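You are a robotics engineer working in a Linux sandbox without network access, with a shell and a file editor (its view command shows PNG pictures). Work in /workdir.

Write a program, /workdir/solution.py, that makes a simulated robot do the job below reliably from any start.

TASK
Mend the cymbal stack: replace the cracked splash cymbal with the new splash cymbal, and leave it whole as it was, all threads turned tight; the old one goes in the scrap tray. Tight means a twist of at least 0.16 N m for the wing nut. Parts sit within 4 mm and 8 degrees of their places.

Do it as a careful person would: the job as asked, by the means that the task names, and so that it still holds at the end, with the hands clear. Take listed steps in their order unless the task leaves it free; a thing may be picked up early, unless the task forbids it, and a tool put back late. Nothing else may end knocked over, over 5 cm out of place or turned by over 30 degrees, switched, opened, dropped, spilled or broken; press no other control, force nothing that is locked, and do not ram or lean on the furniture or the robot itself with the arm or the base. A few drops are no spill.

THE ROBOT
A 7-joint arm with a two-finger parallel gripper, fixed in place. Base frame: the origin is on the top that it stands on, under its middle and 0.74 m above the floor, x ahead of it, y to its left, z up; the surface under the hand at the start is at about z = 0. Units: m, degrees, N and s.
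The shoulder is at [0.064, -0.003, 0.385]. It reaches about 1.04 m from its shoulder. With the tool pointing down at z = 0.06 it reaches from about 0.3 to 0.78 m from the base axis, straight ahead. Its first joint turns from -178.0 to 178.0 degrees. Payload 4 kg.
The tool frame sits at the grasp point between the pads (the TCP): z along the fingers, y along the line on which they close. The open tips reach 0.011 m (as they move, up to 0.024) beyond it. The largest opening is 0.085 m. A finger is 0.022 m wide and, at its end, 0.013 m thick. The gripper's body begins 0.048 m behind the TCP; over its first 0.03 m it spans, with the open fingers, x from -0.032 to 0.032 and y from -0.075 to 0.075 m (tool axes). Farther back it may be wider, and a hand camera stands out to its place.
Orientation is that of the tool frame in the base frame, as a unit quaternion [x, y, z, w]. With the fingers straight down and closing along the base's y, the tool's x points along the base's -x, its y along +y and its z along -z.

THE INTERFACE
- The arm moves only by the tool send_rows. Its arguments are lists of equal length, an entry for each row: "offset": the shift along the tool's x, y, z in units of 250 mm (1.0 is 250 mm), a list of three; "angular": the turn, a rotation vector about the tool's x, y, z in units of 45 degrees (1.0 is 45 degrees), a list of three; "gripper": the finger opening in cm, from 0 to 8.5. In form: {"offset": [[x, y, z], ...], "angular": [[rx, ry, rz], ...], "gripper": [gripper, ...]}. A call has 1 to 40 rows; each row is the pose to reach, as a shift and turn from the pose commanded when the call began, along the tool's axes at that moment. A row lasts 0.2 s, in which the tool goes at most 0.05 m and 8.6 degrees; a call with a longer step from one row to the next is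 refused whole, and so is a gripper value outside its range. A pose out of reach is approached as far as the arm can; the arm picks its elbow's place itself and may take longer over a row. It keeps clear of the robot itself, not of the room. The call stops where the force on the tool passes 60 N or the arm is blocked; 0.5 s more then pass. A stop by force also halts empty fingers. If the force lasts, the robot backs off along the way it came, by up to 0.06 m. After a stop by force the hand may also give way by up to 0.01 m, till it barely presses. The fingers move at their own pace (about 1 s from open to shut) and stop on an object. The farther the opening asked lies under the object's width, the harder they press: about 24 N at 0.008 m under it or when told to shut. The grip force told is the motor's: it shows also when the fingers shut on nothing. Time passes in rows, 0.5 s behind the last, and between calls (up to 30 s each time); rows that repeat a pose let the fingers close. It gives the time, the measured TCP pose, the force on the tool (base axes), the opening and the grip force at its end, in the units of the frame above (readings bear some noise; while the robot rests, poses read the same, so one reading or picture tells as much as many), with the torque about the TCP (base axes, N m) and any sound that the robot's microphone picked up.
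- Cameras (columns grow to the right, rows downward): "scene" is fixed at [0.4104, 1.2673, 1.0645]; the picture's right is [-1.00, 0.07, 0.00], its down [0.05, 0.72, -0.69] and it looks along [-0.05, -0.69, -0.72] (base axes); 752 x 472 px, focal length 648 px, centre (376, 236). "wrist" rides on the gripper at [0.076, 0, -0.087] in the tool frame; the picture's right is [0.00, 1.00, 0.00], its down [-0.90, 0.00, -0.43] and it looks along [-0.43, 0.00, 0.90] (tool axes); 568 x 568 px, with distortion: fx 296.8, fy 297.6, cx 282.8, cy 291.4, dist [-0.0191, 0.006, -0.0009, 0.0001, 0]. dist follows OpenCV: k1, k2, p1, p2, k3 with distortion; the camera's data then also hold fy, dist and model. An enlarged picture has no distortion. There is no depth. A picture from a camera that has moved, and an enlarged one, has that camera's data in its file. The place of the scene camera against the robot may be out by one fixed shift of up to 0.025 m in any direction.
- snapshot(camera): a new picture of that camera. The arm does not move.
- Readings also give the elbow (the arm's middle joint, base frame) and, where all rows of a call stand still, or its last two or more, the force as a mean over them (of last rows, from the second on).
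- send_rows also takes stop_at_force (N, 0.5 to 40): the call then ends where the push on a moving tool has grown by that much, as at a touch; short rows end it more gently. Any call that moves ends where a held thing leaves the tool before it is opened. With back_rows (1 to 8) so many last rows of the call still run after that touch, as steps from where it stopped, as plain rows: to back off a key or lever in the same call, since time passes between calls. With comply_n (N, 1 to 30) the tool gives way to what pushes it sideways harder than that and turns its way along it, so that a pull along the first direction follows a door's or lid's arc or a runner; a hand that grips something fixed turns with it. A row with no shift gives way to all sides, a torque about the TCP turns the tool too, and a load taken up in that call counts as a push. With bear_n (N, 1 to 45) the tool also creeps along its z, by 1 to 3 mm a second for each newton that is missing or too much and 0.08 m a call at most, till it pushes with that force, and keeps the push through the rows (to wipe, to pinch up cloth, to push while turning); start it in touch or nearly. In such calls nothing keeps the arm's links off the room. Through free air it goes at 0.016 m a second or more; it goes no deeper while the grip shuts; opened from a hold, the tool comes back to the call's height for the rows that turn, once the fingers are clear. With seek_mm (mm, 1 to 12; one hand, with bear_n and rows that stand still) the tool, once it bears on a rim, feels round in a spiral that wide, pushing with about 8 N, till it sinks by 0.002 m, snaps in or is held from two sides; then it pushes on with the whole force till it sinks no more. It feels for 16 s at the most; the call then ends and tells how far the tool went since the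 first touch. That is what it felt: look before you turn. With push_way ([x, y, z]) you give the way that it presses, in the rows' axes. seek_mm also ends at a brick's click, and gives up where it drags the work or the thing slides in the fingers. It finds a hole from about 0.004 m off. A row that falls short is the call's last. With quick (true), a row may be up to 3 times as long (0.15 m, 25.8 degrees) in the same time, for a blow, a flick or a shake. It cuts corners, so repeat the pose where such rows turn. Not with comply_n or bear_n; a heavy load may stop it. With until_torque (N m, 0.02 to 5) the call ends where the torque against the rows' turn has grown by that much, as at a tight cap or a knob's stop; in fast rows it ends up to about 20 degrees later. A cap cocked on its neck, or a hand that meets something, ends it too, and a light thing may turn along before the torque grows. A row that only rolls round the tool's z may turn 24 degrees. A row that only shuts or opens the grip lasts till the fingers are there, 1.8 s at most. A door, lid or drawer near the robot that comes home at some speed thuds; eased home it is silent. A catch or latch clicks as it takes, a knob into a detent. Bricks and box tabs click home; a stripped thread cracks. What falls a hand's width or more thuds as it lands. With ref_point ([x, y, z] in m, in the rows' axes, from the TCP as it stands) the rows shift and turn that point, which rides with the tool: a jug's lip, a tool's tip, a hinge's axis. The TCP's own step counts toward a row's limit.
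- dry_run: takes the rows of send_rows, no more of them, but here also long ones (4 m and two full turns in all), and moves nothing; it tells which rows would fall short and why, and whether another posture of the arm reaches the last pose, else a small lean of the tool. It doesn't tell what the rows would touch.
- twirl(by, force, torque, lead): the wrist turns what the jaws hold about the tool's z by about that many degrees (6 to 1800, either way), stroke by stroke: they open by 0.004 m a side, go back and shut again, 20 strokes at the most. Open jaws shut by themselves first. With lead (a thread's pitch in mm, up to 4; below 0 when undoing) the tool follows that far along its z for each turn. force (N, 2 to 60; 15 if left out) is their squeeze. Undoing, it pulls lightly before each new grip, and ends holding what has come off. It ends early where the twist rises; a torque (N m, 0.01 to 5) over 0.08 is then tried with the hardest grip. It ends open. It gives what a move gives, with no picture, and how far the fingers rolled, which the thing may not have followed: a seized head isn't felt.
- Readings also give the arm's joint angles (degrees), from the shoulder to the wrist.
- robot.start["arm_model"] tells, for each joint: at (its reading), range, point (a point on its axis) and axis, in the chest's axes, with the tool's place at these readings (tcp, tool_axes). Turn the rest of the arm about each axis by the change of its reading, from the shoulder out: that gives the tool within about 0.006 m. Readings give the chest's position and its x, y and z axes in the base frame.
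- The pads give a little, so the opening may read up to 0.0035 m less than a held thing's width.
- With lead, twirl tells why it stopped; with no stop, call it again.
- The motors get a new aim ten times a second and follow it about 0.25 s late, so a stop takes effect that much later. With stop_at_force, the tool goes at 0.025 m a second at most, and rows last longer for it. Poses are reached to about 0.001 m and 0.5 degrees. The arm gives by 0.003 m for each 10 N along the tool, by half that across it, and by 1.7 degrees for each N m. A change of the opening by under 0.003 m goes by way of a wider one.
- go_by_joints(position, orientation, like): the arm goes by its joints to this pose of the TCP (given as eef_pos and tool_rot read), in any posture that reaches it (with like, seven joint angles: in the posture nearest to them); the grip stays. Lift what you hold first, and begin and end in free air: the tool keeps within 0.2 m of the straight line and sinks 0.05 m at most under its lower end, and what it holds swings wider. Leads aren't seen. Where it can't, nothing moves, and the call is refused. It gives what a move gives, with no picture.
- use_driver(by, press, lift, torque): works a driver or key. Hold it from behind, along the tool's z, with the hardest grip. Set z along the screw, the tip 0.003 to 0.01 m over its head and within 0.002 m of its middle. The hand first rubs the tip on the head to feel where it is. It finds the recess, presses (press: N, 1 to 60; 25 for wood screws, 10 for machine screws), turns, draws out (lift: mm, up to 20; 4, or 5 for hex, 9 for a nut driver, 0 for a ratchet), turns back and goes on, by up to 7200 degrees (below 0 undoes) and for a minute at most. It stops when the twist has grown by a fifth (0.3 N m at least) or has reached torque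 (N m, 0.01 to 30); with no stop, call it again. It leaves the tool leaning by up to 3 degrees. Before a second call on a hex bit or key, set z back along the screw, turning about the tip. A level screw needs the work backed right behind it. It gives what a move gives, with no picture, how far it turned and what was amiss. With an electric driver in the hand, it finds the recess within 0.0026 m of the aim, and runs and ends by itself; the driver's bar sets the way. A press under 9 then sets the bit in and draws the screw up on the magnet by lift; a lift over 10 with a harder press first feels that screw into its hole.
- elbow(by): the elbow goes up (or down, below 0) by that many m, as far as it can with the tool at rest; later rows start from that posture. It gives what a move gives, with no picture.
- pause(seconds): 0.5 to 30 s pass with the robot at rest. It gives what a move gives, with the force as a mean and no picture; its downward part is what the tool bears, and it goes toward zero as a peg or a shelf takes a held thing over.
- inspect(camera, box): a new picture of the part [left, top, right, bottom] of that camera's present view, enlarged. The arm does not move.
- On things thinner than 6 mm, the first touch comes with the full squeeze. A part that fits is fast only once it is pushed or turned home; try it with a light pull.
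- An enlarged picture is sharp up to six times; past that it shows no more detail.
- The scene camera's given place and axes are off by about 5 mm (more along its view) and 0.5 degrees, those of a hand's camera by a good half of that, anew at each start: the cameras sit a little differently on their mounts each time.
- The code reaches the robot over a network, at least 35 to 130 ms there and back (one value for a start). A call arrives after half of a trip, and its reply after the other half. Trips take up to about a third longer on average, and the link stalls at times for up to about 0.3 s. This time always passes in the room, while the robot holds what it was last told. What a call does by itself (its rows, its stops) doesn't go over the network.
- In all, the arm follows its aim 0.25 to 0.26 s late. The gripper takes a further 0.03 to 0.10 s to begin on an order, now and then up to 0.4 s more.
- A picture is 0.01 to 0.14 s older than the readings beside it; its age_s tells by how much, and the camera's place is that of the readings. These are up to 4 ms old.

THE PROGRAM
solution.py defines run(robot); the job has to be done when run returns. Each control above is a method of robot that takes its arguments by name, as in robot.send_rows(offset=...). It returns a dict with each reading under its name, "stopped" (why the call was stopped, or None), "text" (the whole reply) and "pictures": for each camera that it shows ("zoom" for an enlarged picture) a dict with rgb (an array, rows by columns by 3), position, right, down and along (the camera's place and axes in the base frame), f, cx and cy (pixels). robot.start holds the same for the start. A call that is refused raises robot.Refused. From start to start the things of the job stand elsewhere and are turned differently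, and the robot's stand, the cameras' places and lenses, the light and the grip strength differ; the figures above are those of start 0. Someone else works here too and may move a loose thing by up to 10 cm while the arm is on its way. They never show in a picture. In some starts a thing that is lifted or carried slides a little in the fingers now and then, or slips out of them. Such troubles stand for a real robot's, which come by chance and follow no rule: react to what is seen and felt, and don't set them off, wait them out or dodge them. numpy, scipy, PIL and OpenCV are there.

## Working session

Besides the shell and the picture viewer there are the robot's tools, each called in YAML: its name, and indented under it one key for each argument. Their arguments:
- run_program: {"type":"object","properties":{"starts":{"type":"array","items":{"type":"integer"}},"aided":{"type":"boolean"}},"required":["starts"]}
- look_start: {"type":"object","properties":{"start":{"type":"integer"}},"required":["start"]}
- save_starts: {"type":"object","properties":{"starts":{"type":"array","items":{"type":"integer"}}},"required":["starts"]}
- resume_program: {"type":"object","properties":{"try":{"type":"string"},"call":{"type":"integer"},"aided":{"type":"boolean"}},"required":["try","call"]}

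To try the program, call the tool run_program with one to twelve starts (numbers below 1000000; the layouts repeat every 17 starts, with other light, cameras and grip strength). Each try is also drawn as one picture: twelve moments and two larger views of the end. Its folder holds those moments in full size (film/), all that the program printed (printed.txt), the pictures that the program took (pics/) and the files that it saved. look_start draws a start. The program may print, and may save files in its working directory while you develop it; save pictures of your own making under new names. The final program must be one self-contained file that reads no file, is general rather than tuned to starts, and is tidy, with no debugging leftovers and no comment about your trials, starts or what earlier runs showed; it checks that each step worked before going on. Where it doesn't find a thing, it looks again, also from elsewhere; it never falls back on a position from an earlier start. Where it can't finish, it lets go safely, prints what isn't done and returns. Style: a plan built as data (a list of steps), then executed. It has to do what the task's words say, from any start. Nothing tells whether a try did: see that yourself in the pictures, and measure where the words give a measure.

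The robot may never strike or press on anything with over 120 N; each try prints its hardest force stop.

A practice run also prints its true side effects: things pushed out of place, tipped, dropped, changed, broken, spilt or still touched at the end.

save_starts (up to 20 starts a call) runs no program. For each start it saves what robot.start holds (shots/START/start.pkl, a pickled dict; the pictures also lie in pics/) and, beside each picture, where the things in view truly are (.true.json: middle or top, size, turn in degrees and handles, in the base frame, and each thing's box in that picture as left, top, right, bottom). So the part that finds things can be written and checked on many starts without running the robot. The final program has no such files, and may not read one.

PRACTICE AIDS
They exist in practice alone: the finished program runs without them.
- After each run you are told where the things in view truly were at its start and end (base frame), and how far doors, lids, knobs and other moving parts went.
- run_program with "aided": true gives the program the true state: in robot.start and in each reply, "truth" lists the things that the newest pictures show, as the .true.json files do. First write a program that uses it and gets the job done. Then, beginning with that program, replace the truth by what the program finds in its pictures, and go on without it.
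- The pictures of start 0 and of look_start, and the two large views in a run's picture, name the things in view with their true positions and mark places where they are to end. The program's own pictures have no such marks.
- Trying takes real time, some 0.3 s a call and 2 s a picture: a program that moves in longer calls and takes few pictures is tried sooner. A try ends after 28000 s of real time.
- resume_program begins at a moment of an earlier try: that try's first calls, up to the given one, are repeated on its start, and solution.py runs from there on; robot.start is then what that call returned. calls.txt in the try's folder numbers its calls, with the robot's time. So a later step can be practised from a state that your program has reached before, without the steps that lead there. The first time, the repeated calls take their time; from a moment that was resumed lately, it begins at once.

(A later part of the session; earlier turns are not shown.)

run_program:
  starts: [158,159,160,161,163,164,165,166,167,168,169,170]

```text
start 158: the program ran to its end; ended at 1165 s after 450 calls; force stops 0; side effects: none; picture: runs/069_start158/film.png
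truly, at the start (base frame, m): cymbal stand middle [0.396, 0.353, 0.075], turned -135.0 degrees; new splash cymbal middle [0.297, 0.186, 0.074], turned -153.0 degrees; cup chime middle [0.396, 0.353, 0.131], turned -135.0 degrees; cymbal felt middle [0.396, 0.353, 0.129], turned -135.0 degrees; wing nut middle [0.396, 0.353, 0.147], turned -135.0 degrees; cracked splash cymbal middle [0.396, 0.353, 0.101], turned -135.0 degrees; scrap tray top [0.63, 0.449, 0.004], turned -135.0 degrees; cymbal holder middle [0.297, 0.186, 0.046], turned -153.0 degrees; cymbal leaflet middle [0.368, -0.046, 0.133], turned -134.0 degrees; scrap tray middle [0.63, 0.449, 0.013], turned -135.0 degrees
truly, at the end (base frame, m): cymbal stand middle [0.396, 0.353, 0.075], turned -135.0 degrees; new splash cymbal middle [0.396, 0.353, 0.101], turned -117.0 degrees; cymbal felt middle [0.396, 0.353, 0.115], turned -154.0 degrees; cup chime middle [0.397, 0.354, 0.131], turned -134.0 degrees; cymbal felt middle [0.397, 0.353, 0.129], turned -135.0 degrees; wing nut middle [0.685, 0.301, 0.01], turned -70.0 degrees; cracked splash cymbal middle [0.65, 0.444, 0.013], turned -115.0 degrees; scrap tray top [0.631, 0.45, 0.004], turned -134.0 degrees; scrap tray middle [0.631, 0.45, 0.013], turned -134.0 degrees
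set the wing nut on the rod: the part left the fingers
set the wing nut on the rod: the wing nut did not come down on the table
set the wing nut on the rod: the wing nut did not come down on the table
set the wing nut on the rod: the wing nut did not come down on the table
set the wing nut on the rod: the wing nut had to be set down to be taken anew
set the wing nut on the rod: the fingers touched something on the way to the wing nut
set the wing nut on the rod: the fingers touched something on the way to the wing nut
set the wing nut on the rod: the fingers touched something on the way to the wing nut
set the wing nut on the rod: the fingers touched something on the way to the wing nut
set the wing nut on the rod: the fingers touched something on the way to the wing nut
set the wing nut on the rod: the fingers touched something on the way to the wing nut
Not done: set the wing nut on the rod; start it on its thread; turn the wing nut tight; see that the stack is whole

start 159: the program ran to its end; ended at 711 s after 382 calls; force stops 0; side effects: none; picture: runs/069_start159/film.png
truly, at the start (base frame, m): cymbal stand middle [0.389, -0.361, 0.075], turned 135.0 degrees; new splash cymbal middle [0.211, -0.232, 0.074], turned 107.0 degrees; cup chime middle [0.389, -0.361, 0.131], turned 135.0 degrees; cymbal felt middle [0.389, -0.361, 0.129], turned 135.0 degrees; wing nut middle [0.389, -0.361, 0.147], turned 135.0 degrees; cracked splash cymbal middle [0.389, -0.361, 0.101], turned 135.0 degrees; scrap tray top [0.488, -0.587, 0.004], turned 135.0 degrees
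truly, at the end (base frame, m): cymbal stand middle [0.389, -0.361, 0.075], turned 135.0 degrees; new splash cymbal middle [0.389, -0.359, 0.101], turned 135.0 degrees; cup chime middle [0.389, -0.361, 0.131], turned 146.0 degrees; cymbal felt middle [0.389, -0.361, 0.129], turned 146.0 degrees; wing nut middle [0.389, -0.361, 0.147], turned 155.0 degrees; cracked splash cymbal middle [0.477, -0.604, 0.013], turned 148.0 degrees; scrap tray top [0.488, -0.587, 0.004], turned 135.0 degrees; cymbal holder middle [0.211, -0.232, 0.046], turned 107.0 degrees; scrap tray middle [0.488, -0.587, 0.013], turned 135.0 degrees
set the wing nut on the rod: the part left the fingers
Done.

start 160: the program ran to its end; ended at 661 s after 327 calls; force stops 0; side effects: none; picture: runs/069_start160/film.png
truly, at the start (base frame, m): cymbal stand middle [0.354, -0.325, 0.075], turned 135.0 degrees; new splash cymbal middle [0.181, -0.215, 0.074], turned 157.0 degrees; cup chime middle [0.353, -0.325, 0.131], turned 135.0 degrees; cymbal felt middle [0.353, -0.325, 0.129], turned 135.0 degrees; wing nut middle [0.354, -0.325, 0.147], turned 135.0 degrees; cracked splash cymbal middle [0.354, -0.325, 0.101], turned 135.0 degrees; scrap tray top [0.455, -0.581, 0.004], turned 126.0 degrees; cymbal holder middle [0.181, -0.215, 0.046], turned 157.0 degrees; cymbal leaflet middle [-0.035, -0.302, 0.133], turned 134.0 degrees
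truly, at the end (base frame, m): cymbal stand middle [0.353, -0.325, 0.075], turned 135.0 degrees; new splash cymbal middle [0.354, -0.325, 0.101], turned -165.0 degrees; cup chime middle [0.354, -0.326, 0.131], turned 129.0 degrees; cymbal felt middle [0.353, -0.326, 0.129], turned 128.0 degrees; wing nut middle [0.353, -0.325, 0.147], turned 166.0 degrees; cracked splash cymbal middle [0.45, -0.604, 0.013], turned 164.0 degrees; scrap tray top [0.455, -0.581, 0.004], turned 126.0 degrees; cymbal holder middle [0.181, -0.215, 0.046], turned 157.0 degrees; scrap tray middle [0.455, -0.581, 0.013], turned 126.0 degrees
Done.

start 161: the program ran to its end; ended at 657 s after 334 calls; force stops 0; side effects: none; picture: runs/069_start161/film.png
truly, at the start (base frame, m): cymbal stand middle [0.53, 0.02, 0.075], turned 180.0 degrees; new splash cymbal middle [0.309, 0.043, 0.074], turned -178.0 degrees; cup chime middle [0.53, 0.02, 0.131], turned -180.0 degrees; cymbal felt middle [0.53, 0.02, 0.129], turned 180.0 degrees; wing nut middle [0.53, 0.02, 0.147], turned 180.0 degrees; cracked splash cymbal middle [0.53, 0.02, 0.101], turned -180.0 degrees; scrap tray top [0.785, -0.118, 0.004], turned -176.0 degrees; cymbal holder middle [0.309, 0.043, 0.046], turned -178.0 degrees
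truly, at the end (base frame, m): cymbal stand middle [0.53, 0.02, 0.075], turned 180.0 degrees; new splash cymbal middle [0.531, 0.02, 0.101], turned -148.0 degrees; cup chime middle [0.53, 0.021, 0.131], turned -174.0 degrees; cymbal felt middle [0.53, 0.02, 0.129], turned -174.0 degrees; wing nut middle [0.53, 0.02, 0.147], turned 168.0 degrees; cracked splash cymbal middle [0.793, -0.128, 0.013], turned -158.0 degrees; scrap tray top [0.785, -0.118, 0.004], turned -176.0 degrees; cymbal holder middle [0.309, 0.043, 0.046], turned -178.0 degrees; scrap tray middle [0.785, -0.118, 0.013], turned -176.0 degrees; cymbal leaflet middle [0.298, -0.225, 0.133], turned 180.0 degrees
Done.

start 163: the program ran to its end; ended at 647 s after 314 calls; force stops 0; side effects: none; picture: runs/069_start163/film.png
truly, at the start (base frame, m): cymbal stand middle [0.12, 0.47, 0.075], turned 90.0 degrees; new splash cymbal middle [0.124, 0.703, 0.074], turned 74.0 degrees; cup chime middle [0.12, 0.47, 0.131], turned 90.0 degrees; cymbal felt middle [0.12, 0.47, 0.129], turned 90.0 degrees; wing nut middle [0.12, 0.47, 0.147], turned 90.0 degrees; cracked splash cymbal middle [0.12, 0.47, 0.101], turned 90.0 degrees; scrap tray top [0.03, 0.24, 0.004], turned 90.0 degrees
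truly, at the end (base frame, m): cymbal stand middle [0.12, 0.47, 0.075], turned 90.0 degrees; new splash cymbal middle [0.12, 0.47, 0.101], turned 82.0 degrees; cup chime middle [0.12, 0.47, 0.131], turned 93.0 degrees; cymbal felt middle [0.12, 0.47, 0.129], turned 94.0 degrees; wing nut middle [0.12, 0.47, 0.147], turned 155.0 degrees; cracked splash cymbal middle [0.033, 0.245, 0.013], turned 147.0 degrees; scrap tray top [0.03, 0.24, 0.004], turned 90.0 degrees; cymbal holder middle [0.124, 0.703, 0.046], turned 74.0 degrees; scrap tray middle [0.03, 0.24, 0.013], turned 90.0 degrees
find the stack: stopped in row 1: the arm was blocked (arm near the robot's body); the commanded pose is now the measured one
find the stack: stopped in row 2: the arm was blocked (forearm on the robot's body); the commanded pose is now the measured one
find the stack: stopped in row 2: the arm was blocked (forearm on the robot's body); the commanded pose is now the measured one
Done.

start 164: the program ran to its end; ended at 684 s after 343 calls; force stops 0; side effects: none; picture: runs/069_start164/film.png
truly, at the start (base frame, m): cymbal stand middle [0.318, -0.36, 0.075], turned 135.0 degrees; new splash cymbal middle [0.184, -0.219, 0.074], turned 137.0 degrees; cup chime middle [0.318, -0.361, 0.131], turned 135.0 degrees; cymbal felt middle [0.318, -0.361, 0.129], turned 135.0 degrees; wing nut middle [0.318, -0.36, 0.147], turned 135.0 degrees; cracked splash cymbal middle [0.318, -0.36, 0.101], turned 135.0 degrees; scrap tray top [0.41, -0.632, 0.004], turned 140.0 degrees; cymbal holder middle [0.184, -0.219, 0.046], turned 137.0 degrees
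truly, at the end (base frame, m): cymbal stand middle [0.318, -0.36, 0.075], turned 135.0 degrees; new splash cymbal middle [0.319, -0.36, 0.101], turned 162.0 degrees; cup chime middle [0.319, -0.36, 0.131], turned 164.0 degrees; cymbal felt middle [0.318, -0.36, 0.129], turned 164.0 degrees; wing nut middle [0.318, -0.36, 0.147], turned -121.0 degrees; cracked splash cymbal middle [0.411, -0.645, 0.013], turned 171.0 degrees; scrap tray top [0.41, -0.632, 0.004], turned 140.0 degrees; cymbal holder middle [0.184, -0.219, 0.046], turned 137.0 degrees; scrap tray middle [0.41, -0.632, 0.013], turned 140.0 degrees; cymbal leaflet middle [-0.012, -0.347, 0.133], turned 141.0 degrees
Done.

start 165: the program ran to its end; ended at 675 s after 369 calls; force stops 0; side effects: none; picture: runs/069_start165/film.png
truly, at the start (base frame, m): cymbal stand middle [0.396, 0.353, 0.075], turned -135.0 degrees; new splash cymbal middle [0.255, 0.2, 0.074], turned -112.0 degrees; cup chime middle [0.396, 0.353, 0.131], turned -135.0 degrees; cymbal felt middle [0.396, 0.353, 0.129], turned -135.0 degrees; wing nut middle [0.396, 0.353, 0.147], turned -135.0 degrees; cracked splash cymbal middle [0.396, 0.353, 0.101], turned -135.0 degrees; scrap tray top [0.664, 0.452, 0.004], turned -128.0 degrees; cymbal holder middle [0.255, 0.2, 0.046], turned -112.0 degrees
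truly, at the end (base frame, m): cymbal stand middle [0.396, 0.353, 0.075], turned -135.0 degrees; new splash cymbal middle [0.396, 0.353, 0.101], turned -78.0 degrees; cup chime middle [0.396, 0.353, 0.131], turned -128.0 degrees; cymbal felt middle [0.396, 0.353, 0.129], turned -129.0 degrees; wing nut middle [0.396, 0.353, 0.147], turned -71.0 degrees; cracked splash cymbal middle [0.682, 0.45, 0.013], turned -115.0 degrees; scrap tray top [0.664, 0.452, 0.004], turned -128.0 degrees; cymbal holder middle [0.255, 0.2, 0.046], turned -112.0 degrees; scrap tray middle [0.664, 0.452, 0.013], turned -128.0 degrees; cymbal leaflet middle [0.387, -0.017, 0.133], turned -132.0 degrees
Done.

start 166: the program ran to its end; ended at 714 s after 365 calls; force stops 0; side effects: none; picture: runs/069_start166/film.png
truly, at the start (base frame, m): cymbal stand middle [0.361, 0.389, 0.075], turned -135.0 degrees; new splash cymbal middle [0.223, 0.189, 0.074], turned -136.0 degrees; cymbal felt middle [0.361, 0.389, 0.115], turned -135.0 degrees; cup chime middle [0.361, 0.389, 0.131], turned -135.0 degrees; cymbal felt middle [0.361, 0.389, 0.129], turned -135.0 degrees; wing nut middle [0.361, 0.389, 0.147], turned -135.0 degrees; cracked splash cymbal middle [0.361, 0.389, 0.101], turned -135.0 degrees; scrap tray top [0.631, 0.503, 0.004], turned -144.0 degrees
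truly, at the end (base frame, m): cymbal stand middle [0.361, 0.389, 0.075], turned -135.0 degrees; new splash cymbal middle [0.361, 0.388, 0.101], turned -99.0 degrees; cymbal felt middle [0.361, 0.388, 0.115], turned 164.0 degrees; cup chime middle [0.361, 0.389, 0.131], turned -145.0 degrees; cymbal felt middle [0.361, 0.389, 0.129], turned -144.0 degrees; wing nut middle [0.361, 0.389, 0.147], turned -102.0 degrees; cracked splash cymbal middle [0.646, 0.501, 0.013], turned -128.0 degrees; scrap tray top [0.631, 0.503, 0.004], turned -144.0 degrees; cymbal holder middle [0.223, 0.188, 0.046], turned -136.0 degrees; scrap tray middle [0.631, 0.503, 0.013], turned -144.0 degrees
Done.

start 167: the program ran to its end; ended at 657 s after 341 calls; force stops 0; side effects: none; picture: runs/069_start167/film.png
truly, at the start (base frame, m): cymbal stand middle [0.325, 0.353, 0.075], turned -135.0 degrees; new splash cymbal middle [0.218, 0.183, 0.074], turned -136.0 degrees; cup chime middle [0.325, 0.353, 0.131], turned -135.0 degrees; cymbal felt middle [0.325, 0.353, 0.129], turned -135.0 degrees; wing nut middle [0.325, 0.353, 0.147], turned -135.0 degrees; cracked splash cymbal middle [0.325, 0.354, 0.101], turned -135.0 degrees; scrap tray top [0.604, 0.42, 0.004], turned -133.0 degrees; cymbal leaflet middle [0.334, -0.004, 0.133], turned -134.0 degrees; cymbal holder middle [0.218, 0.183, 0.046], turned -136.0 degrees
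truly, at the end (base frame, m): cymbal stand middle [0.325, 0.353, 0.075], turned -135.0 degrees; new splash cymbal middle [0.325, 0.353, 0.101], turned -105.0 degrees; cup chime middle [0.325, 0.352, 0.131], turned -151.0 degrees; cymbal felt middle [0.326, 0.353, 0.129], turned -151.0 degrees; wing nut middle [0.325, 0.353, 0.147], turned -28.0 degrees; cracked splash cymbal middle [0.622, 0.415, 0.013], turned -118.0 degrees; scrap tray top [0.604, 0.42, 0.004], turned -133.0 degrees; cymbal holder middle [0.218, 0.183, 0.046], turned -136.0 degrees; scrap tray middle [0.604, 0.42, 0.013], turned -133.0 degrees; cymbal leaflet middle [0.334, -0.004, 0.133], turned -134.0 degrees
Done.

start 168: the program ran to its end; ended at 643 s after 327 calls; force stops 0; side effects: none; picture: runs/069_start168/film.png
truly, at the start (base frame, m): cymbal stand middle [0.361, 0.318, 0.075], turned -135.0 degrees; new splash cymbal middle [0.213, 0.187, 0.074], turned -115.0 degrees; cup chime middle [0.361, 0.318, 0.131], turned -135.0 degrees; cymbal felt middle [0.361, 0.318, 0.129], turned -135.0 degrees; wing nut middle [0.361, 0.318, 0.147], turned -135.0 degrees; cracked splash cymbal middle [0.361, 0.318, 0.101], turned -135.0 degrees; scrap tray top [0.622, 0.406, 0.004], turned -135.0 degrees; cymbal leaflet middle [0.373, -0.018, 0.133], turned -136.0 degrees; cymbal holder middle [0.213, 0.187, 0.046], turned -115.0 degrees
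truly, at the end (base frame, m): cymbal stand middle [0.361, 0.318, 0.075], turned -135.0 degrees; new splash cymbal middle [0.361, 0.318, 0.101], turned -73.0 degrees; cup chime middle [0.36, 0.319, 0.131], turned -137.0 degrees; cymbal felt middle [0.361, 0.318, 0.129], turned -137.0 degrees; wing nut middle [0.361, 0.318, 0.147], turned -57.0 degrees; cracked splash cymbal middle [0.637, 0.402, 0.013], turned -118.0 degrees; scrap tray top [0.622, 0.406, 0.004], turned -135.0 degrees; cymbal holder middle [0.213, 0.187, 0.046], turned -115.0 degrees; scrap tray middle [0.622, 0.406, 0.013], turned -135.0 degrees; cymbal leaflet middle [0.373, -0.018, 0.133], turned -136.0 degrees
Done.

start 169: the program ran to its end; ended at 630 s after 317 calls; force stops 0; side effects: none; picture: runs/069_start169/film.png
truly, at the start (base frame, m): cymbal stand middle [0.361, 0.318, 0.075], turned -135.0 degrees; new splash cymbal middle [0.245, 0.161, 0.074], turned -152.0 degrees; cymbal felt middle [0.361, 0.318, 0.115], turned -135.0 degrees; cup chime middle [0.361, 0.318, 0.131], turned -135.0 degrees; cymbal felt middle [0.361, 0.318, 0.129], turned -135.0 degrees; wing nut middle [0.361, 0.318, 0.147], turned -135.0 degrees; cracked splash cymbal middle [0.361, 0.318, 0.101], turned -135.0 degrees; scrap tray top [0.614, 0.415, 0.004], turned -131.0 degrees; cymbal leaflet middle [0.33, -0.078, 0.133], turned -137.0 degrees; cymbal holder middle [0.245, 0.161, 0.046], turned -152.0 degrees
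truly, at the end (base frame, m): cymbal stand middle [0.361, 0.318, 0.075], turned -135.0 degrees; new splash cymbal middle [0.36, 0.319, 0.101], turned -114.0 degrees; cymbal felt middle [0.361, 0.318, 0.115], turned -37.0 degrees; cup chime middle [0.36, 0.318, 0.131], turned -136.0 degrees; cymbal felt middle [0.361, 0.317, 0.129], turned -136.0 degrees; wing nut middle [0.361, 0.318, 0.147], turned -29.0 degrees; cracked splash cymbal middle [0.628, 0.404, 0.013], turned -145.0 degrees; scrap tray top [0.614, 0.415, 0.004], turned -131.0 degrees; cymbal holder middle [0.245, 0.161, 0.046], turned -152.0 degrees; scrap tray middle [0.614, 0.415, 0.013], turned -131.0 degrees
Done.

start 170: the program ran to its end; ended at 662 s after 331 calls; force stops 0; side effects: none; picture: runs/069_start170/film.png
truly, at the start (base frame, m): cymbal stand middle [0.361, 0.389, 0.075], turned -135.0 degrees; new splash cymbal middle [0.248, 0.198, 0.074], turned -150.0 degrees; cup chime middle [0.361, 0.389, 0.131], turned -135.0 degrees; cymbal felt middle [0.361, 0.389, 0.129], turned -135.0 degrees; wing nut middle [0.361, 0.389, 0.147], turned -135.0 degrees; cracked splash cymbal middle [0.361, 0.389, 0.101], turned -135.0 degrees; scrap tray top [0.601, 0.491, 0.004], turned -138.0 degrees; cymbal holder middle [0.248, 0.198, 0.046], turned -150.0 degrees; scrap tray middle [0.601, 0.491, 0.013], turned -138.0 degrees
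truly, at the end (base frame, m): cymbal stand middle [0.361, 0.389, 0.075], turned -135.0 degrees; new splash cymbal middle [0.362, 0.389, 0.101], turned -117.0 degrees; cup chime middle [0.36, 0.389, 0.131], turned -137.0 degrees; cymbal felt middle [0.361, 0.389, 0.129], turned -136.0 degrees; wing nut middle [0.361, 0.389, 0.147], turned -73.0 degrees; cracked splash cymbal middle [0.616, 0.488, 0.013], turned -125.0 degrees; scrap tray top [0.601, 0.491, 0.004], turned -138.0 degrees; cymbal holder middle [0.248, 0.198, 0.046], turned -150.0 degrees; scrap tray middle [0.601, 0.491, 0.013], turned -138.0 degrees
Done.
```

```bash
cd /workdir && ls runs/069_start158 runs/069_start158/pics | head -120 && sed -n 1,30p runs/069_start163/calls.txt | cut -c1-250
```

```text
runs/069_start158:
calls.txt
film
film.png
pics
printed.txt
solution.py

runs/069_start158/pics:
000_scene.json
000_scene.png
000_wrist.json
000_wrist.png
001_scene.json
001_scene.png
006_wrist.json
006_wrist.png
009_wrist.json
009_wrist.png
013_zoom.json
013_zoom.png
015_zoom.json
015_zoom.png
018_zoom.json
018_zoom.png
020_zoom.json
020_zoom.png
023_wrist.json
023_wrist.png
024_zoom.json
024_zoom.png
137_zoom.json
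137_zoom.png
154_zoom.json
154_zoom.png
177_zoom.json
177_zoom.png
191_wrist.json
191_wrist.png
196_wrist.json
196_wrist.png
201_zoom.json
201_zoom.png
205_zoom.json
205_zoom.png
219_wrist.json
219_wrist.png
220_zoom.json
220_zoom.png
250_zoom.json
250_zoom.png
255_zoom.json
255_zoom.png
266_wrist.json
266_wrist.png
267_zoom.json
267_zoom.png
277_zoom.json
277_zoom.png
280_zoom.json
280_zoom.png
290_wrist.json
290_wrist.png
291_zoom.json
291_zoom.png
296_zoom.json
296_zoom.png
305_zoom.json
305_zoom.png
308_zoom.json
308_zoom.png
318_zoom.json
318_zoom.png
320_zoom.json
320_zoom.png
321_zoom.json
321_zoom.png
323_zoom.json
323_zoom.png
324_zoom.json
324_zoom.png
327_zoom.json
327_zoom.png
328_zoom.json
328_zoom.png
330_zoom.json
330_zoom.png
331_zoom.json
331_zoom.png
333_zoom.json
333_zoom.png
334_zoom.json
334_zoom.png
337_zoom.json
337_zoom.png
338_zoom.json
338_zoom.png
340_zoom.json
340_zoom.png
341_zoom.json
341_zoom.png
343_zoom.json
343_zoom.png
344_zoom.json
344_zoom.png
347_zoom.json
347_zoom.png
348_zoom.json
348_zoom.png
350_zoom.json
350_zoom.png
351_zoom.json
351_zoom.png
353_zoom.json
353_zoom.png
354_zoom.json
354_zoom.png
358_zoom.json
358_zoom.png
359_zoom.json
1 0.2 s snapshot
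2 2.6 s send_rows
3 2.7 s snapshot
4 4.9 s send_rows
5 5.0 s snapshot
6 7.2 s send_rows
7 7.3 s snapshot
8 9.8 s send_rows
9 11.4 s go_by_joints
10 13.1 s go_by_joints
11 13.2 s snapshot
12 23.4 s go_by_joints
13 23.5 s snapshot
14 26.8 s go_by_joints
15 27.8 s send_rows
16 27.9 s inspect
17 31.1 s send_rows
18 31.2 s inspect
19 34.5 s send_rows
20 34.5 s inspect
21 36.0 s send_rows
22 36.2 s inspect
23 58.0 s go_by_joints
24 58.1 s snapshot
25 58.3 s inspect
26 59.8 s send_rows
27 65.7 s go_by_joints
28 66.5 s send_rows
29 69.0 s send_rows
30 70.4 s send_rows
```

View /workdir/runs/069_start158/film.png

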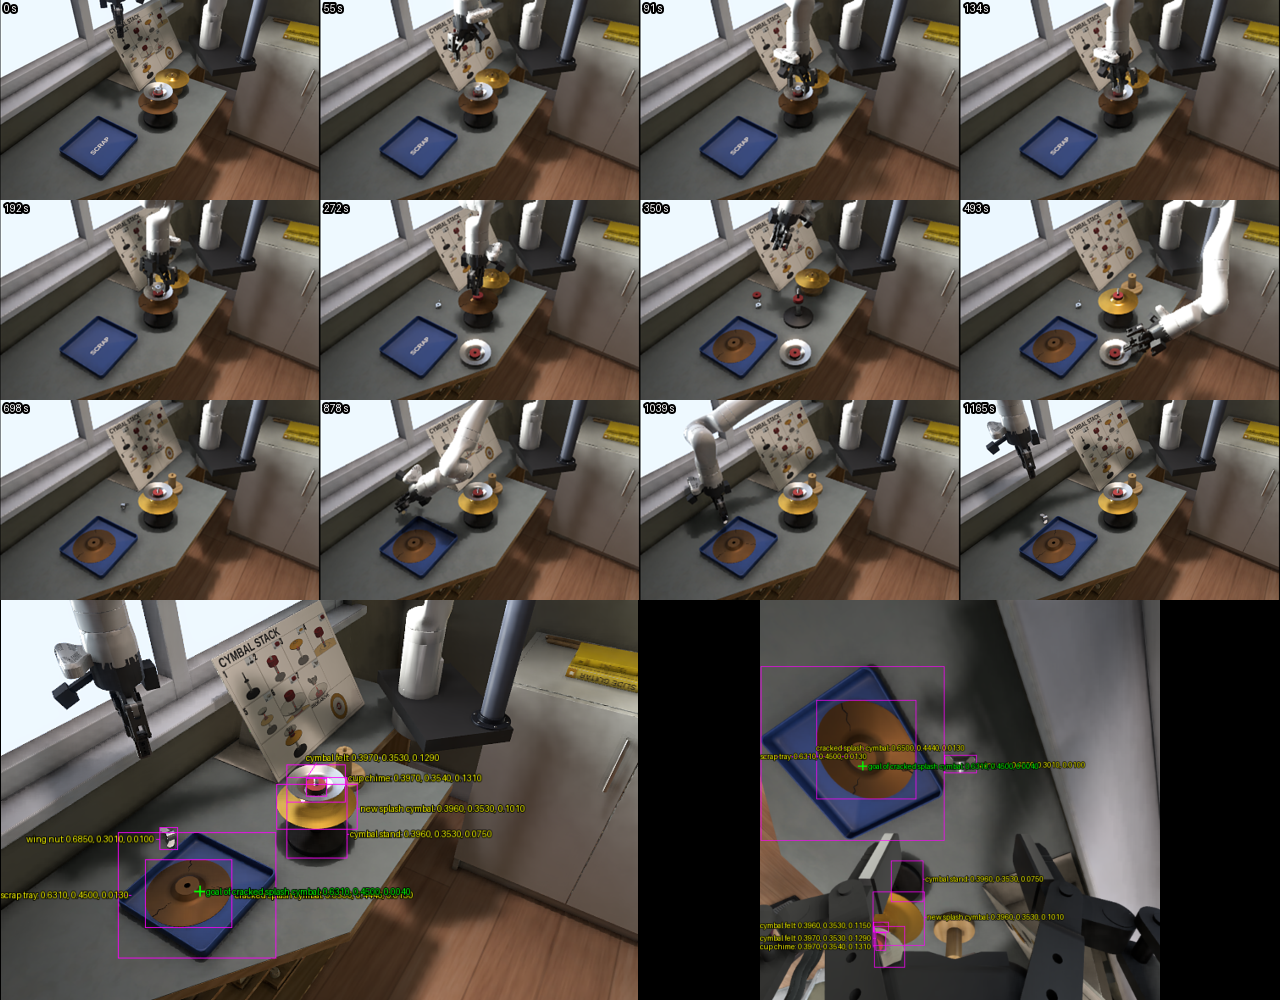

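```bash
cd /workdir && cat src/a_head.py src/b_motion.py
```

```text
"""Mend the cymbal stack: swap the cracked splash for the new one and screw the stack up again.

The nut and the felt are handled from above.  The cymbals are wider than the jaws, so they are
pinched by the rim with the hand on its side; the top felt rides along in the cup of the chime.
Units: m, degrees, N, N m.  Heights of parts are given above the table.
"""
import contextlib
import copy
import dataclasses
import itertools
import math
from dataclasses import dataclass

import cv2
import numpy as np
from scipy import ndimage, signal
from scipy.spatial.transform import Rotation

UP = np.array([0.0, 0.0, 1.0])

# The parts.
SPLASH_RADIUS, SPLASH_HEIGHT = 0.076, 0.017
CHIME_RADIUS, CHIME_HEIGHT, CHIME_FOOT = 0.054, 0.020, 0.0205
FELT_RADIUS, FELT_HEIGHT, FELT_BORE = 0.019, 0.012, 0.00525
HUB_RADIUS, HUB_HEIGHT, NUT_BORE = 0.011, 0.016, 0.0045
WING_RADIUS, WING_THICKNESS, NUT_HEIGHT = 0.025, 0.0044, 0.023
WING = np.array([(0.011, 0.0035), (0.022, 0.0105), (0.0245, 0.018), (0.021, 0.0225), (0.016, 0.0205), (0.011, 0.0155)])
SHEET = 0.0015
TRAY_HALF, TRAY_FLOOR, TRAY_RIM = 0.098, 0.004, 0.026
CHART_HEIGHT = 0.28
SILL_REACH, SILL_FOOT, SILL_TOP = 0.027, 0.125, 0.165
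BRIM_OVER_EDGE = 0.022

# The heights at which their bores begin, and the rod.
HOLDER_SEAT, SPLASH_SEAT, FELT_SEAT, CHIME_SEAT, NUT_SEAT = 0.0805, 0.1075, 0.109, 0.121, 0.136
HOLDER_TOP, THREAD_TOP, ROD_TOP = 0.091, 0.144, 0.150
STAND_TIERS = [(0.06, 0.0, 0.016), (0.021, 0.0, SPLASH_SEAT), (0.005, 0.0, ROD_TOP)]
HOLDER_TIERS = [(0.05, 0.0, 0.016), (0.019, 0.0, HOLDER_SEAT), (0.005, 0.0, HOLDER_TOP)]
PIN_HOLDS_TO = 19.0  # the tilt up to which a loose splash stays well on the holder's short pin
THREAD_PITCH = 0.00125
TIGHT = 0.16

# The robot: its hand in tool axes, and its own stand in the base frame.
TIP_REACH, FINGER_HALF = 0.0235, 0.011
HAND_SPHERES = np.array([
    [0, 0, -0.115, 0.044], [0, 0, -0.075, 0.038], [0, 0.05, -0.055, 0.022], [0, -0.05, -0.055, 0.022],
    [0, 0.038, -0.012, 0.016], [0, -0.038, -0.012, 0.016], [0, 0, 0.008, 0.018],
    [0.08, 0, -0.098, 0.03], [-0.06, 0, -0.11, 0.03], [0.05, 0.02, -0.165, 0.032], [0.05, -0.02, -0.165, 0.032]])
PLATFORM = np.array([[-0.09, -0.11, 0.068], [0.12, 0.218, 0.102]])
PEDESTAL = [(np.array([0.064, 0.0]), 0.05, 0.07, 0.15), (np.zeros(2), 0.11, -1.0, 0.07)]
MAST = [(np.array([-0.058, 0.169]), 0.035, 0.07, 2.0), (np.array([-0.058, 0.169]), 0.085, 0.6, 2.0)]


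class Trouble(Exception):
    """A step did not work out."""


class Slipped(Trouble):
    """The part is no longer in the fingers."""


# ----------------------------------------------------------------------------------------------
# Geometry

def ahead(heading):
    return np.array([math.cos(math.radians(heading)), math.sin(math.radians(heading)), 0.0])


def heading_of(vector):
    return math.degrees(math.atan2(vector[1], vector[0]))


def at(place, z):
    return np.array([place[0], place[1], z])


def apart(a, b):
    return math.hypot(a[0] - b[0], a[1] - b[1])


def turn(vector):
    return Rotation.from_rotvec(vector, degrees=True).as_matrix()


def facing(heading, pitch=90.0, side=1):
    """Tool axes with the fingers pitched down along a heading, closing in that upright plane."""
    cos, sin = math.cos(math.radians(pitch)), math.sin(math.radians(pitch))
    z = ahead(heading) * cos - UP * sin
    y = side * (ahead(heading) * sin + UP * cos)
    return np.column_stack([np.cross(y, z), y, z])


def outside(*gaps):
    """Signed distance to a prism, from the signed distances along its separate directions."""
    gaps = np.stack(np.broadcast_arrays(*gaps))
    return np.linalg.norm(np.maximum(gaps, 0), axis=0) + np.minimum(gaps.max(0), 0)


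def off_drums(points, drums):
    """Signed distance to the nearest of some upright drums (centre, radius, foot, top)."""
    z = points[..., 2]
    return np.min([outside(np.linalg.norm(points[..., :2] - centre, axis=-1) - radius, np.maximum(foot - z, z - top))
                   for centre, radius, foot, top in drums], axis=0)


# ----------------------------------------------------------------------------------------------
# Kinematics and planning

class Chain:
    """The arm's kinematics, for many postures at once."""

    def __init__(self, start):
        model, chest = start["arm_model"], np.array(start["chest position"])
        self.zero = np.array(model["at"])
        self.limits = np.array(model["range"])
        self.points = np.array(model["point"]) + chest
        self.hinges = np.array(model["axis"]) / np.linalg.norm(model["axis"], axis=1)[:, None]
        self.tcp = np.array(model["tcp"]) + chest
        self.axes = np.array(model["tool_axes"]).T
        joints, _, tcp, axes = (value[0] for value in self.frames(np.zeros((1, 7))))
        self.shoulder, self.upright = at(joints[0], joints[1, 2]), axes
        self.upper, self.fore, self.hand = np.diff([joints[1, 2], joints[3, 2], joints[5, 2], tcp[2]])

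    def frames(self, q):
        """Joint points, joint axes, TCP and tool axes of each posture."""
        rot, shift = np.tile(np.eye(3), (len(q), 1, 1)), np.zeros((len(q), 3))
        joints, hinges = [], []
        for i in range(7):
            joints.append(rot @ self.points[i] + shift)
            hinges.append(rot @ self.hinges[i])
            rot = rot @ turn((q[:, i] - self.zero[i])[:, None] * self.hinges[i])
            shift = joints[-1] - rot @ self.points[i]
        return np.stack(joints, 1), np.stack(hinges, 1), rot @ self.tcp + shift, rot @ self.axes

    def follow(self, q, places, axes, rounds=4):
        """The nearest postures that reach the poses, and by how much they miss."""
        for _ in range(rounds):
            joints, hinges, tcp, tool = self.frames(q)
            twist = Rotation.from_matrix(axes @ tool.transpose(0, 2, 1)).as_rotvec()
            miss = np.hstack([places - tcp, 0.3 * twist])
            jac = np.concatenate([np.cross(hinges, tcp[:, None] - joints), 0.3 * hinges], axis=2)
            pull = np.linalg.solve(jac.transpose(0, 2, 1) @ jac + 1e-4 * np.eye(6), miss[..., None])
            q = q + np.clip(np.degrees(jac @ pull)[..., 0], -25, 25)
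        return q, np.linalg.norm(miss, axis=1)

    def postures(self, places, axes, swivels):
        """Elbow-up postures for the poses, with the elbow swung aside by the given angles."""
        line = places - self.hand * axes[:, :, 2] - self.shoulder
        span = np.linalg.norm(line, axis=1)
        line /= span[:, None]
        span = np.clip(span, 0.15, self.upper + self.fore - 0.005)
        lift = np.arccos((self.upper ** 2 + span ** 2 - self.fore ** 2) / (2 * self.upper * span))
        bend = 180 - np.degrees(np.arccos((self.upper ** 2 + self.fore ** 2 - span ** 2) / (2 * self.upper * self.fore)))
        hinge = np.cross(UP, line)
        hinge = Rotation.from_rotvec(line * np.radians(swivels)[:, None]).apply(hinge / np.linalg.norm(hinge, axis=1)[:, None])
        upper = Rotation.from_rotvec(-hinge * lift[:, None]).apply(line)
        arm = np.stack([np.cross(hinge, upper), hinge, upper], axis=2)
        wrist = (arm @ turn(bend[:, None] * np.array([0, 1.0, 0]))).transpose(0, 2, 1) @ axes @ self.upright.T
        q = np.column_stack([self.euler(arm) * [1, 1, -1], bend, self.euler(wrist) * [-1, 1, -1]])
        return self.follow(q, places, axes)

    @staticmethod
    def euler(m):
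        return np.degrees(np.column_stack([np.arctan2(m[:, 1, 2], m[:, 0, 2]), np.arccos(np.clip(m[:, 2, 2], -1, 1)),
                                           np.arctan2(m[:, 2, 1], -m[:, 2, 0])]))

    def slack(self, q):
        """Degrees left to the nearest joint limit."""
        return np.minimum(q - self.limits[:, 0], self.limits[:, 1] - q).min(axis=1)

    def spheres(self, q, load):
        """Centres and radii of spheres round the links, then round the hand and its load."""
        joints, _, tcp, tool = self.frames(q)
        links = [(1, 3, 0.056, (0.25, 0.45, 0.65, 0.82, 1)), (3, 5, 0.05, (0.2, 0.4, 0.6, 0.8, 1)), (5, 6, 0.045, (0.3, 0.6, 0.9))]
        centres = [joints[:, a] + k * (joints[:, b] - joints[:, a]) for a, b, _, ks in links for k in ks]
        radii = [radius for _, _, radius, ks in links for _ in ks]
        hand = np.vstack([HAND_SPHERES, load])
        centres = np.concatenate([np.stack(centres, 1), tcp[:, None] + hand[:, :3] @ tool.transpose(0, 2, 1)], axis=1)
        return centres, np.r_[radii, hand[:, 3]], len(radii)


class Room:
    """What the arm must keep clear of, and where the table is free."""

    CELL = 0.005

    def __init__(self):
        self.things = {}
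        self.tray = self.wall = None
        self.cells = self.table_top = self.table_margin = self.tall_distance = self.unseen = None

    def chart(self, cells, table, floor, tall):
        """Takes in a map of bare table, open floor and tall things; away from the floor, a wall with a sill runs along the table."""
        spots = cells[table]
        normal = min((ahead(heading)[:2] for heading in range(180)), key=lambda way: np.ptp(spots @ way))
        beyond = np.sign((cells - spots.mean(0)) @ normal)
        normal *= 1 if beyond[tall].sum() >= beyond[floor].sum() else -1
        self.cells, self.wall = cells, (normal, (spots @ normal).max())
        outline = cv2.convexHull(np.argwhere(table)[:, ::-1].astype(np.int32))
        self.table_top = cv2.fillConvexPoly(np.zeros(table.shape, np.float32), outline, 1.0)
        self.table_margin = ndimage.distance_transform_edt(table) * self.CELL
        self.tall_distance = ndimage.distance_transform_edt(~tall) * self.CELL if tall.any() else np.ones(tall.shape)
        self.unseen = ndimage.uniform_filter((~table & ~floor).astype(float), 15)

    def note(self, name, place, tiers):
        """Takes in a round thing as tiers of (radius, foot, top)."""
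        self.things[name] = [(np.array(place[:2]), *tier) for tier in tiers]

    def tiers(self, ignore):
        return [tier for name, tiers in self.things.items() if name not in ignore for tier in tiers]

    def lookup(self, grid, points):
        cells = (points[..., :2] - self.cells[0, 0]) / self.CELL
        return ndimage.map_coordinates(grid, [cells[..., 1], cells[..., 0]], order=1, mode="nearest")

    def off_tray(self, points):
        centre, heading = self.tray
        local = np.abs((points[..., :2] - centre) @ turn(UP * heading)[:2, :2]) - TRAY_HALF
        return outside(local[..., 0], local[..., 1])

    def vacant(self, cells, ignore):
        """Where there is table or tray, and nothing that is known stands on it."""
        points = np.insert(cells, 2, 0.01, axis=-1)
        return (self.lookup(self.table_top, points) > 0.5) & (self.distance(points, ("tray", *ignore)) > 0.002)

    def screen(self, view, ignore):
        """The view without what the known things cover."""
        for centre, radius, foot, top in self.tiers(ignore):
            view.hide_drum(centre, radius + 0.002, foot, top)
        return view

    def distance(self, points, ignore=()):
        """Distance from each point to the nearest obstacle other than the table and the mast."""
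        z = points[..., 2]
        gaps = [outside(*np.moveaxis(np.abs(points - PLATFORM.mean(0)) - np.ptp(PLATFORM, axis=0) / 2, -1, 0)),
                off_drums(points, PEDESTAL + self.tiers(ignore))]
        if self.tray is not None and "tray" not in ignore:
            gaps.append(outside(self.off_tray(points), z - TRAY_RIM))
        if self.tall_distance is not None:
            gaps.append(outside(self.lookup(self.tall_distance, points), z - CHART_HEIGHT))
        if self.wall is not None:
            before = self.wall[1] - points[..., :2] @ self.wall[0]
            gaps += [before, outside(before - SILL_REACH, np.maximum(SILL_FOOT - z, z - SILL_TOP))]
        return np.min(gaps, axis=0)


@dataclass
class Station:
    """One way to do a bit of work: the poses that the hand passes, the first one in free air."""
    poses: list
    way: object = None
    cost: float = 0.0
    posture: np.ndarray = None


class Planner:
    """Chooses among stations and finds joint paths between them."""

    SWIVELS = (0, -12, 12, -25, 25, -40, 40)
    SQUEEZE = 40

    def __init__(self, chain, room):
        self.chain, self.room = chain, room
        self.load = np.zeros((0, 4))
        self.bumps = []

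    def clearance(self, q, ignore=None):
        """Least gap of each posture.

        At work (ignore given) the hand may be at the table and the ignored things, and the arm steers its own elbow past the mast.
        """
        centres, radii, links = self.chain.spheres(q, self.load)
        arm, hand = centres[:, :links], centres[:, links:]
        gaps = np.hstack([self.room.distance(arm), self.room.distance(hand, ignore or ())]) - radii
        table, mast = centres[..., 2] - radii, off_drums(centres, MAST) - radii
        if ignore is not None:
            table, mast[:, :links] = table[:, :links], np.maximum(mast[:, :links], -0.01)
        return np.hstack([gaps, table, mast]).min(axis=1)

    def rank(self, stations, now, ignore=()):
        """The stations that the arm can work at, each with its best posture, the best first; a tight squeeze comes last."""
        if not stations:
            return []
        count = len(self.SWIVELS)
        places = np.repeat([[pose[0] for pose in station.poses] for station in stations], count, axis=0)
        axes = np.repeat([[pose[1] for pose in station.poses] for station in stations], count, axis=0)
        swivels = np.tile(self.SWIVELS, len(stations))
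        first, miss = self.chain.postures(places[:, 0], axes[:, 0], swivels)
        q, gap, slack, wrist = first, self.clearance(first), self.chain.slack(first), np.abs(first[:, 5])
        for i in range(1, places.shape[1]):
            swing = Rotation.from_matrix(axes[:, i] @ axes[:, i - 1].transpose(0, 2, 1)).as_rotvec(degrees=True)
            for k in (0.5, 1.0):
                place = places[:, i - 1] + k * (places[:, i] - places[:, i - 1])
                q, off = self.chain.follow(q, place, turn(k * swing) @ axes[:, i - 1])
                miss, gap = np.maximum(miss, off), np.minimum(gap, self.clearance(q, ignore))
                slack, wrist = np.minimum(slack, self.chain.slack(q)), np.minimum(wrist, np.abs(q[:, 5]))
        cost = (np.repeat([station.cost for station in stations], count) + (np.maximum(0.045 - gap, 0) / 0.02) ** 2
                + (np.maximum(15 - slack, 0) / 8) ** 2 + (np.maximum(25 - wrist, 0) / 12) ** 2
                + (swivels / 35) ** 2 + np.abs(first - now).max(axis=1) / 300)
        wrists = places - self.chain.hand * axes[..., 2]
        for bump in self.bumps:
            cost += 30 * np.exp(-(np.linalg.norm(wrists - bump, axis=2).min(axis=1) / 0.15) ** 2)
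        if self.room.unseen is not None:
            cost += 2 * (self.room.lookup(self.room.unseen, wrists) * (wrists[..., 2] < 0.3)).max(axis=1)
        cost += self.SQUEEZE * np.where(gap < -0.004, gap / -0.004, 0)
        cost[(miss > 0.002) | (gap < -0.02) | (slack < 0)] = np.inf
        ranked = []
        for i, station in enumerate(stations):
            best = i * count + np.argmin(cost[i * count:(i + 1) * count])
            if np.isfinite(cost[best]):
                ranked.append(Station(station.poses, station.way, cost[best], first[best]))
        return sorted(ranked, key=lambda station: station.cost)

    def sweep(self, station):
        """Spheres (x, y, z, radius) round all that the arm passes at a station."""
        q, spheres = station.posture[None], []
        for place, axes in station.poses:
            q = self.chain.follow(q, place[None], axes[None], rounds=8)[0]
            centres, radii, _ = self.chain.spheres(q, self.load)
            spheres.append(np.c_[centres[0], radii])
        return np.vstack(spheres)

    def beeline(self, route):
        """The route bent so that the hand keeps to the straight line, for as long as it is not known what is beside that."""
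        q = np.vstack([route[0]] + [np.linspace(a, b, int(np.abs(a - b)[:4].max() / 25) + 2)[1:] for a, b in zip(route, route[1:])])
        _, _, places, axes = self.chain.frames(q)
        return list(self.chain.follow(q, np.linspace(places[0], places[-1], len(q)), axes, rounds=8)[0])

    def path(self, start, goal, level=None, roundabout=False):
        """Postures that lead from one to the other in the clear; a tool direction given as level stays near upright."""
        ends = np.array([start, goal])
        need = min(0.01 if roundabout else 0.02, self.clearance(ends).min() - 0.004)
        _, _, places, axes = self.chain.frames(ends)

        def fit(route):
            q = np.vstack([np.linspace(a, b, int(np.abs(a - b).max() / 2) + 2) for a, b in zip(route, route[1:])])
            tipped = level is not None and (self.chain.frames(q)[3] @ level)[:, 2].min() < math.cos(math.radians(28))
            return not tipped and self.chain.slack(np.array(route[1:])).min() >= 0 and self.clearance(q).min() >= need

        routes = [[start, goal]]
        for height in (0.22, 0.26, 0.32, 0.38, 0.44):
            raised = np.column_stack([places[:, :2], np.maximum(places[:, 2], height)])
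            a, b = self.chain.follow(ends, raised, axes, rounds=8)[0]
            routes += [[start, a, goal], [start, b, goal], [start, a, b, goal]]
        scatter = np.random.default_rng(0).normal(size=(150, 7)) * np.linspace(5, 30, 150)[:, None]
        routes += [[start, via, goal] for via in ends.mean(0) + scatter]
        if roundabout:
            firsts, lasts = ([via for via in end + scatter[::-2] if fit([end, via])][:16] for end in ends)
            routes += [[start, a, b, goal] for a, b in itertools.product(firsts, lasts)]
        if self.room.wall is None:
            routes = itertools.chain(map(self.beeline, routes), routes)
        return next((route[1:] for route in routes if fit(route)), None)

    def risk(self, route):
        """The cost of carrying a load along a route: it grows with how far and how high that goes."""
        places = self.chain.frames(np.vstack([np.linspace(a, b, 10) for a, b in zip(route, route[1:])]))[2]
        way, height = np.linalg.norm(np.diff(places, axis=0), axis=1).sum(), places[:, 2].max() - places[[0, -1], 2].max()
        return (2 * way + 20 * height) * (len(self.load) > 0)


# ----------------------------------------------------------------------------------------------
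# Moving

class Arm:
    """Moves in the base frame; place and axes are what was commanded, tcp and tool what is measured."""

    def __init__(self, robot, planner):
        self.robot, self.planner = robot, planner
        self.read(robot.start)
        self.place, self.axes = self.tcp, self.tool
        self.opening = 0.0 if self.squeeze > 5 else min(self.gap, 0.085)

    def read(self, reply):
        self.tcp, self.tool = np.array(reply["eef_pos"]), Rotation.from_quat(reply["tool_rot"]).as_matrix()
        self.force, self.torque = np.array(reply.get("mean force", reply["ft_force"])), np.array(reply["torque"])
        self.gap, self.squeeze = reply["finger_gap"], reply["gripper_force"]
        self.joints = np.array(reply["joint angles"])
        return reply

    def finish(self, reply, place, axes):
        """Takes in the reply to a move; True where the move ran to its end."""
        self.read(reply)
        why = reply["stopped"] or ""
        short = "out of reach" in reply["text"]
        if "asked" in why and np.allclose(axes, self.axes):
            way = place - self.place
            self.place = self.place + way * np.clip((self.tcp - self.place) @ way / max(way @ way, 1e-9), 0, 1)
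        else:
            self.place, self.axes = (self.tcp, self.tool) if why or short else (place, axes)
        if "left the tool" in why:
            raise Slipped("the part left the fingers")
        if why and "asked" not in why:
            self.planner.bumps.append(self.tcp - self.planner.chain.hand * self.tool[:, 2])
            raise Trouble(why)
        if short and np.linalg.norm(place - self.tcp) > 0.004 and not why:
            raise Trouble("a pose was out of reach")
        return not why

    def send(self, rows, **options):
        """Runs rows of (place, axes, opening)."""
        for i in range(0, len(rows), 40):
            batch = rows[i:i + 40]
            reply = self.robot.send_rows(
                offset=[(self.axes.T @ (place - self.place) / 0.25).tolist() for place, _, _ in batch],
                angular=[(Rotation.from_matrix(self.axes.T @ axes).as_rotvec(degrees=True) / 45).tolist() for _, axes, _ in batch],
                gripper=[100 * float(opening) for _, _, opening in batch], **options)
            self.opening = batch[-1][2]
            if not self.finish(reply, *batch[-1][:2]):
                return False
        return True

    def line(self, place, axes=None, opening=None, step=0.03, angle=8.0):
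        """Rows from the commanded pose straight to another."""
        axes = self.axes if axes is None else axes
        opening = self.opening if opening is None else opening
        swing = Rotation.from_matrix(self.axes.T @ axes).as_rotvec(degrees=True)
        count = max(1, math.ceil(max(np.linalg.norm(place - self.place) / step, np.linalg.norm(swing) / angle)))
        return [(self.place + k * (place - self.place), self.axes @ turn(k * swing), opening)
                for k in np.arange(1, count + 1) / count]

    def move(self, place, axes=None, opening=None, step=0.03, angle=8.0, rest=0, **options):
        rows = self.line(place, axes, opening, step, angle)
        return self.send(rows + rows[-1:] * rest, **options)

    def shift(self, by, **options):
        return self.move(self.place + by, **options)

    def grip(self, opening):
        self.move(self.place, opening=opening, rest=1)

    def settle(self, target, point=np.zeros(3), within=0.0005, tries=5):
        """Works the play out of the joints until a point that rides with the tool is at the target."""
        for _ in range(tries):
            miss = target - self.tcp - self.tool @ point
            if np.linalg.norm(miss * [1, 1, 0.5]) < within:
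                break
            self.shift(miss * (1.0 if np.linalg.norm(miss) > 0.003 else 0.65))

    def seek(self, force, width):
        """Bears on a rim and feels round for the hole in it."""
        self.read(self.robot.send_rows(offset=[[0, 0, 0]] * 3, angular=[[0, 0, 0]] * 3, gripper=[100 * self.opening] * 3,
                                       bear_n=force, seek_mm=1000 * width))
        self.place, self.axes = self.tcp, self.tool

    def go(self, stations, ignore=(), level=None):
        """Goes to the first pose of the best station that it finds a way to, and returns that station."""
        choices = []
        for roundabout, station in itertools.product((False, True), self.planner.rank(stations, self.joints, ignore)[:8]):
            if choices and (roundabout or station.cost >= min(choices)[0]):
                break
            route = self.planner.path(self.joints, station.posture, level, roundabout)
            if route is not None:
                choices.append((station.cost + self.planner.risk([self.joints] + route), len(choices), station, route))
        if not choices:
            raise Trouble("no clear way for the arm")
        *_, station, route = min(choices)
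        self.travel(route, station.poses[0])
        return station

    def travel(self, route, pose):
        legs, last = [], self.joints
        for posture in route:
            count = math.ceil((np.abs(posture - last) / [45, 45, 60, 45, 90, 60, 360]).max() + 1e-6)
            legs += list(np.linspace(last, posture, count + 1)[1:])
            last = posture
        _, _, places, axes = self.planner.chain.frames(np.array(legs))
        places[-1], axes[-1] = pose
        for posture, place, tool in zip(legs, places, axes):
            try:
                reply = self.robot.go_by_joints(position=place.tolist(), like=posture.tolist(),
                                                orientation=Rotation.from_matrix(tool).as_quat().tolist())
                self.finish(reply, place, tool)
            except self.robot.Refused:
                self.move(place, tool)
```

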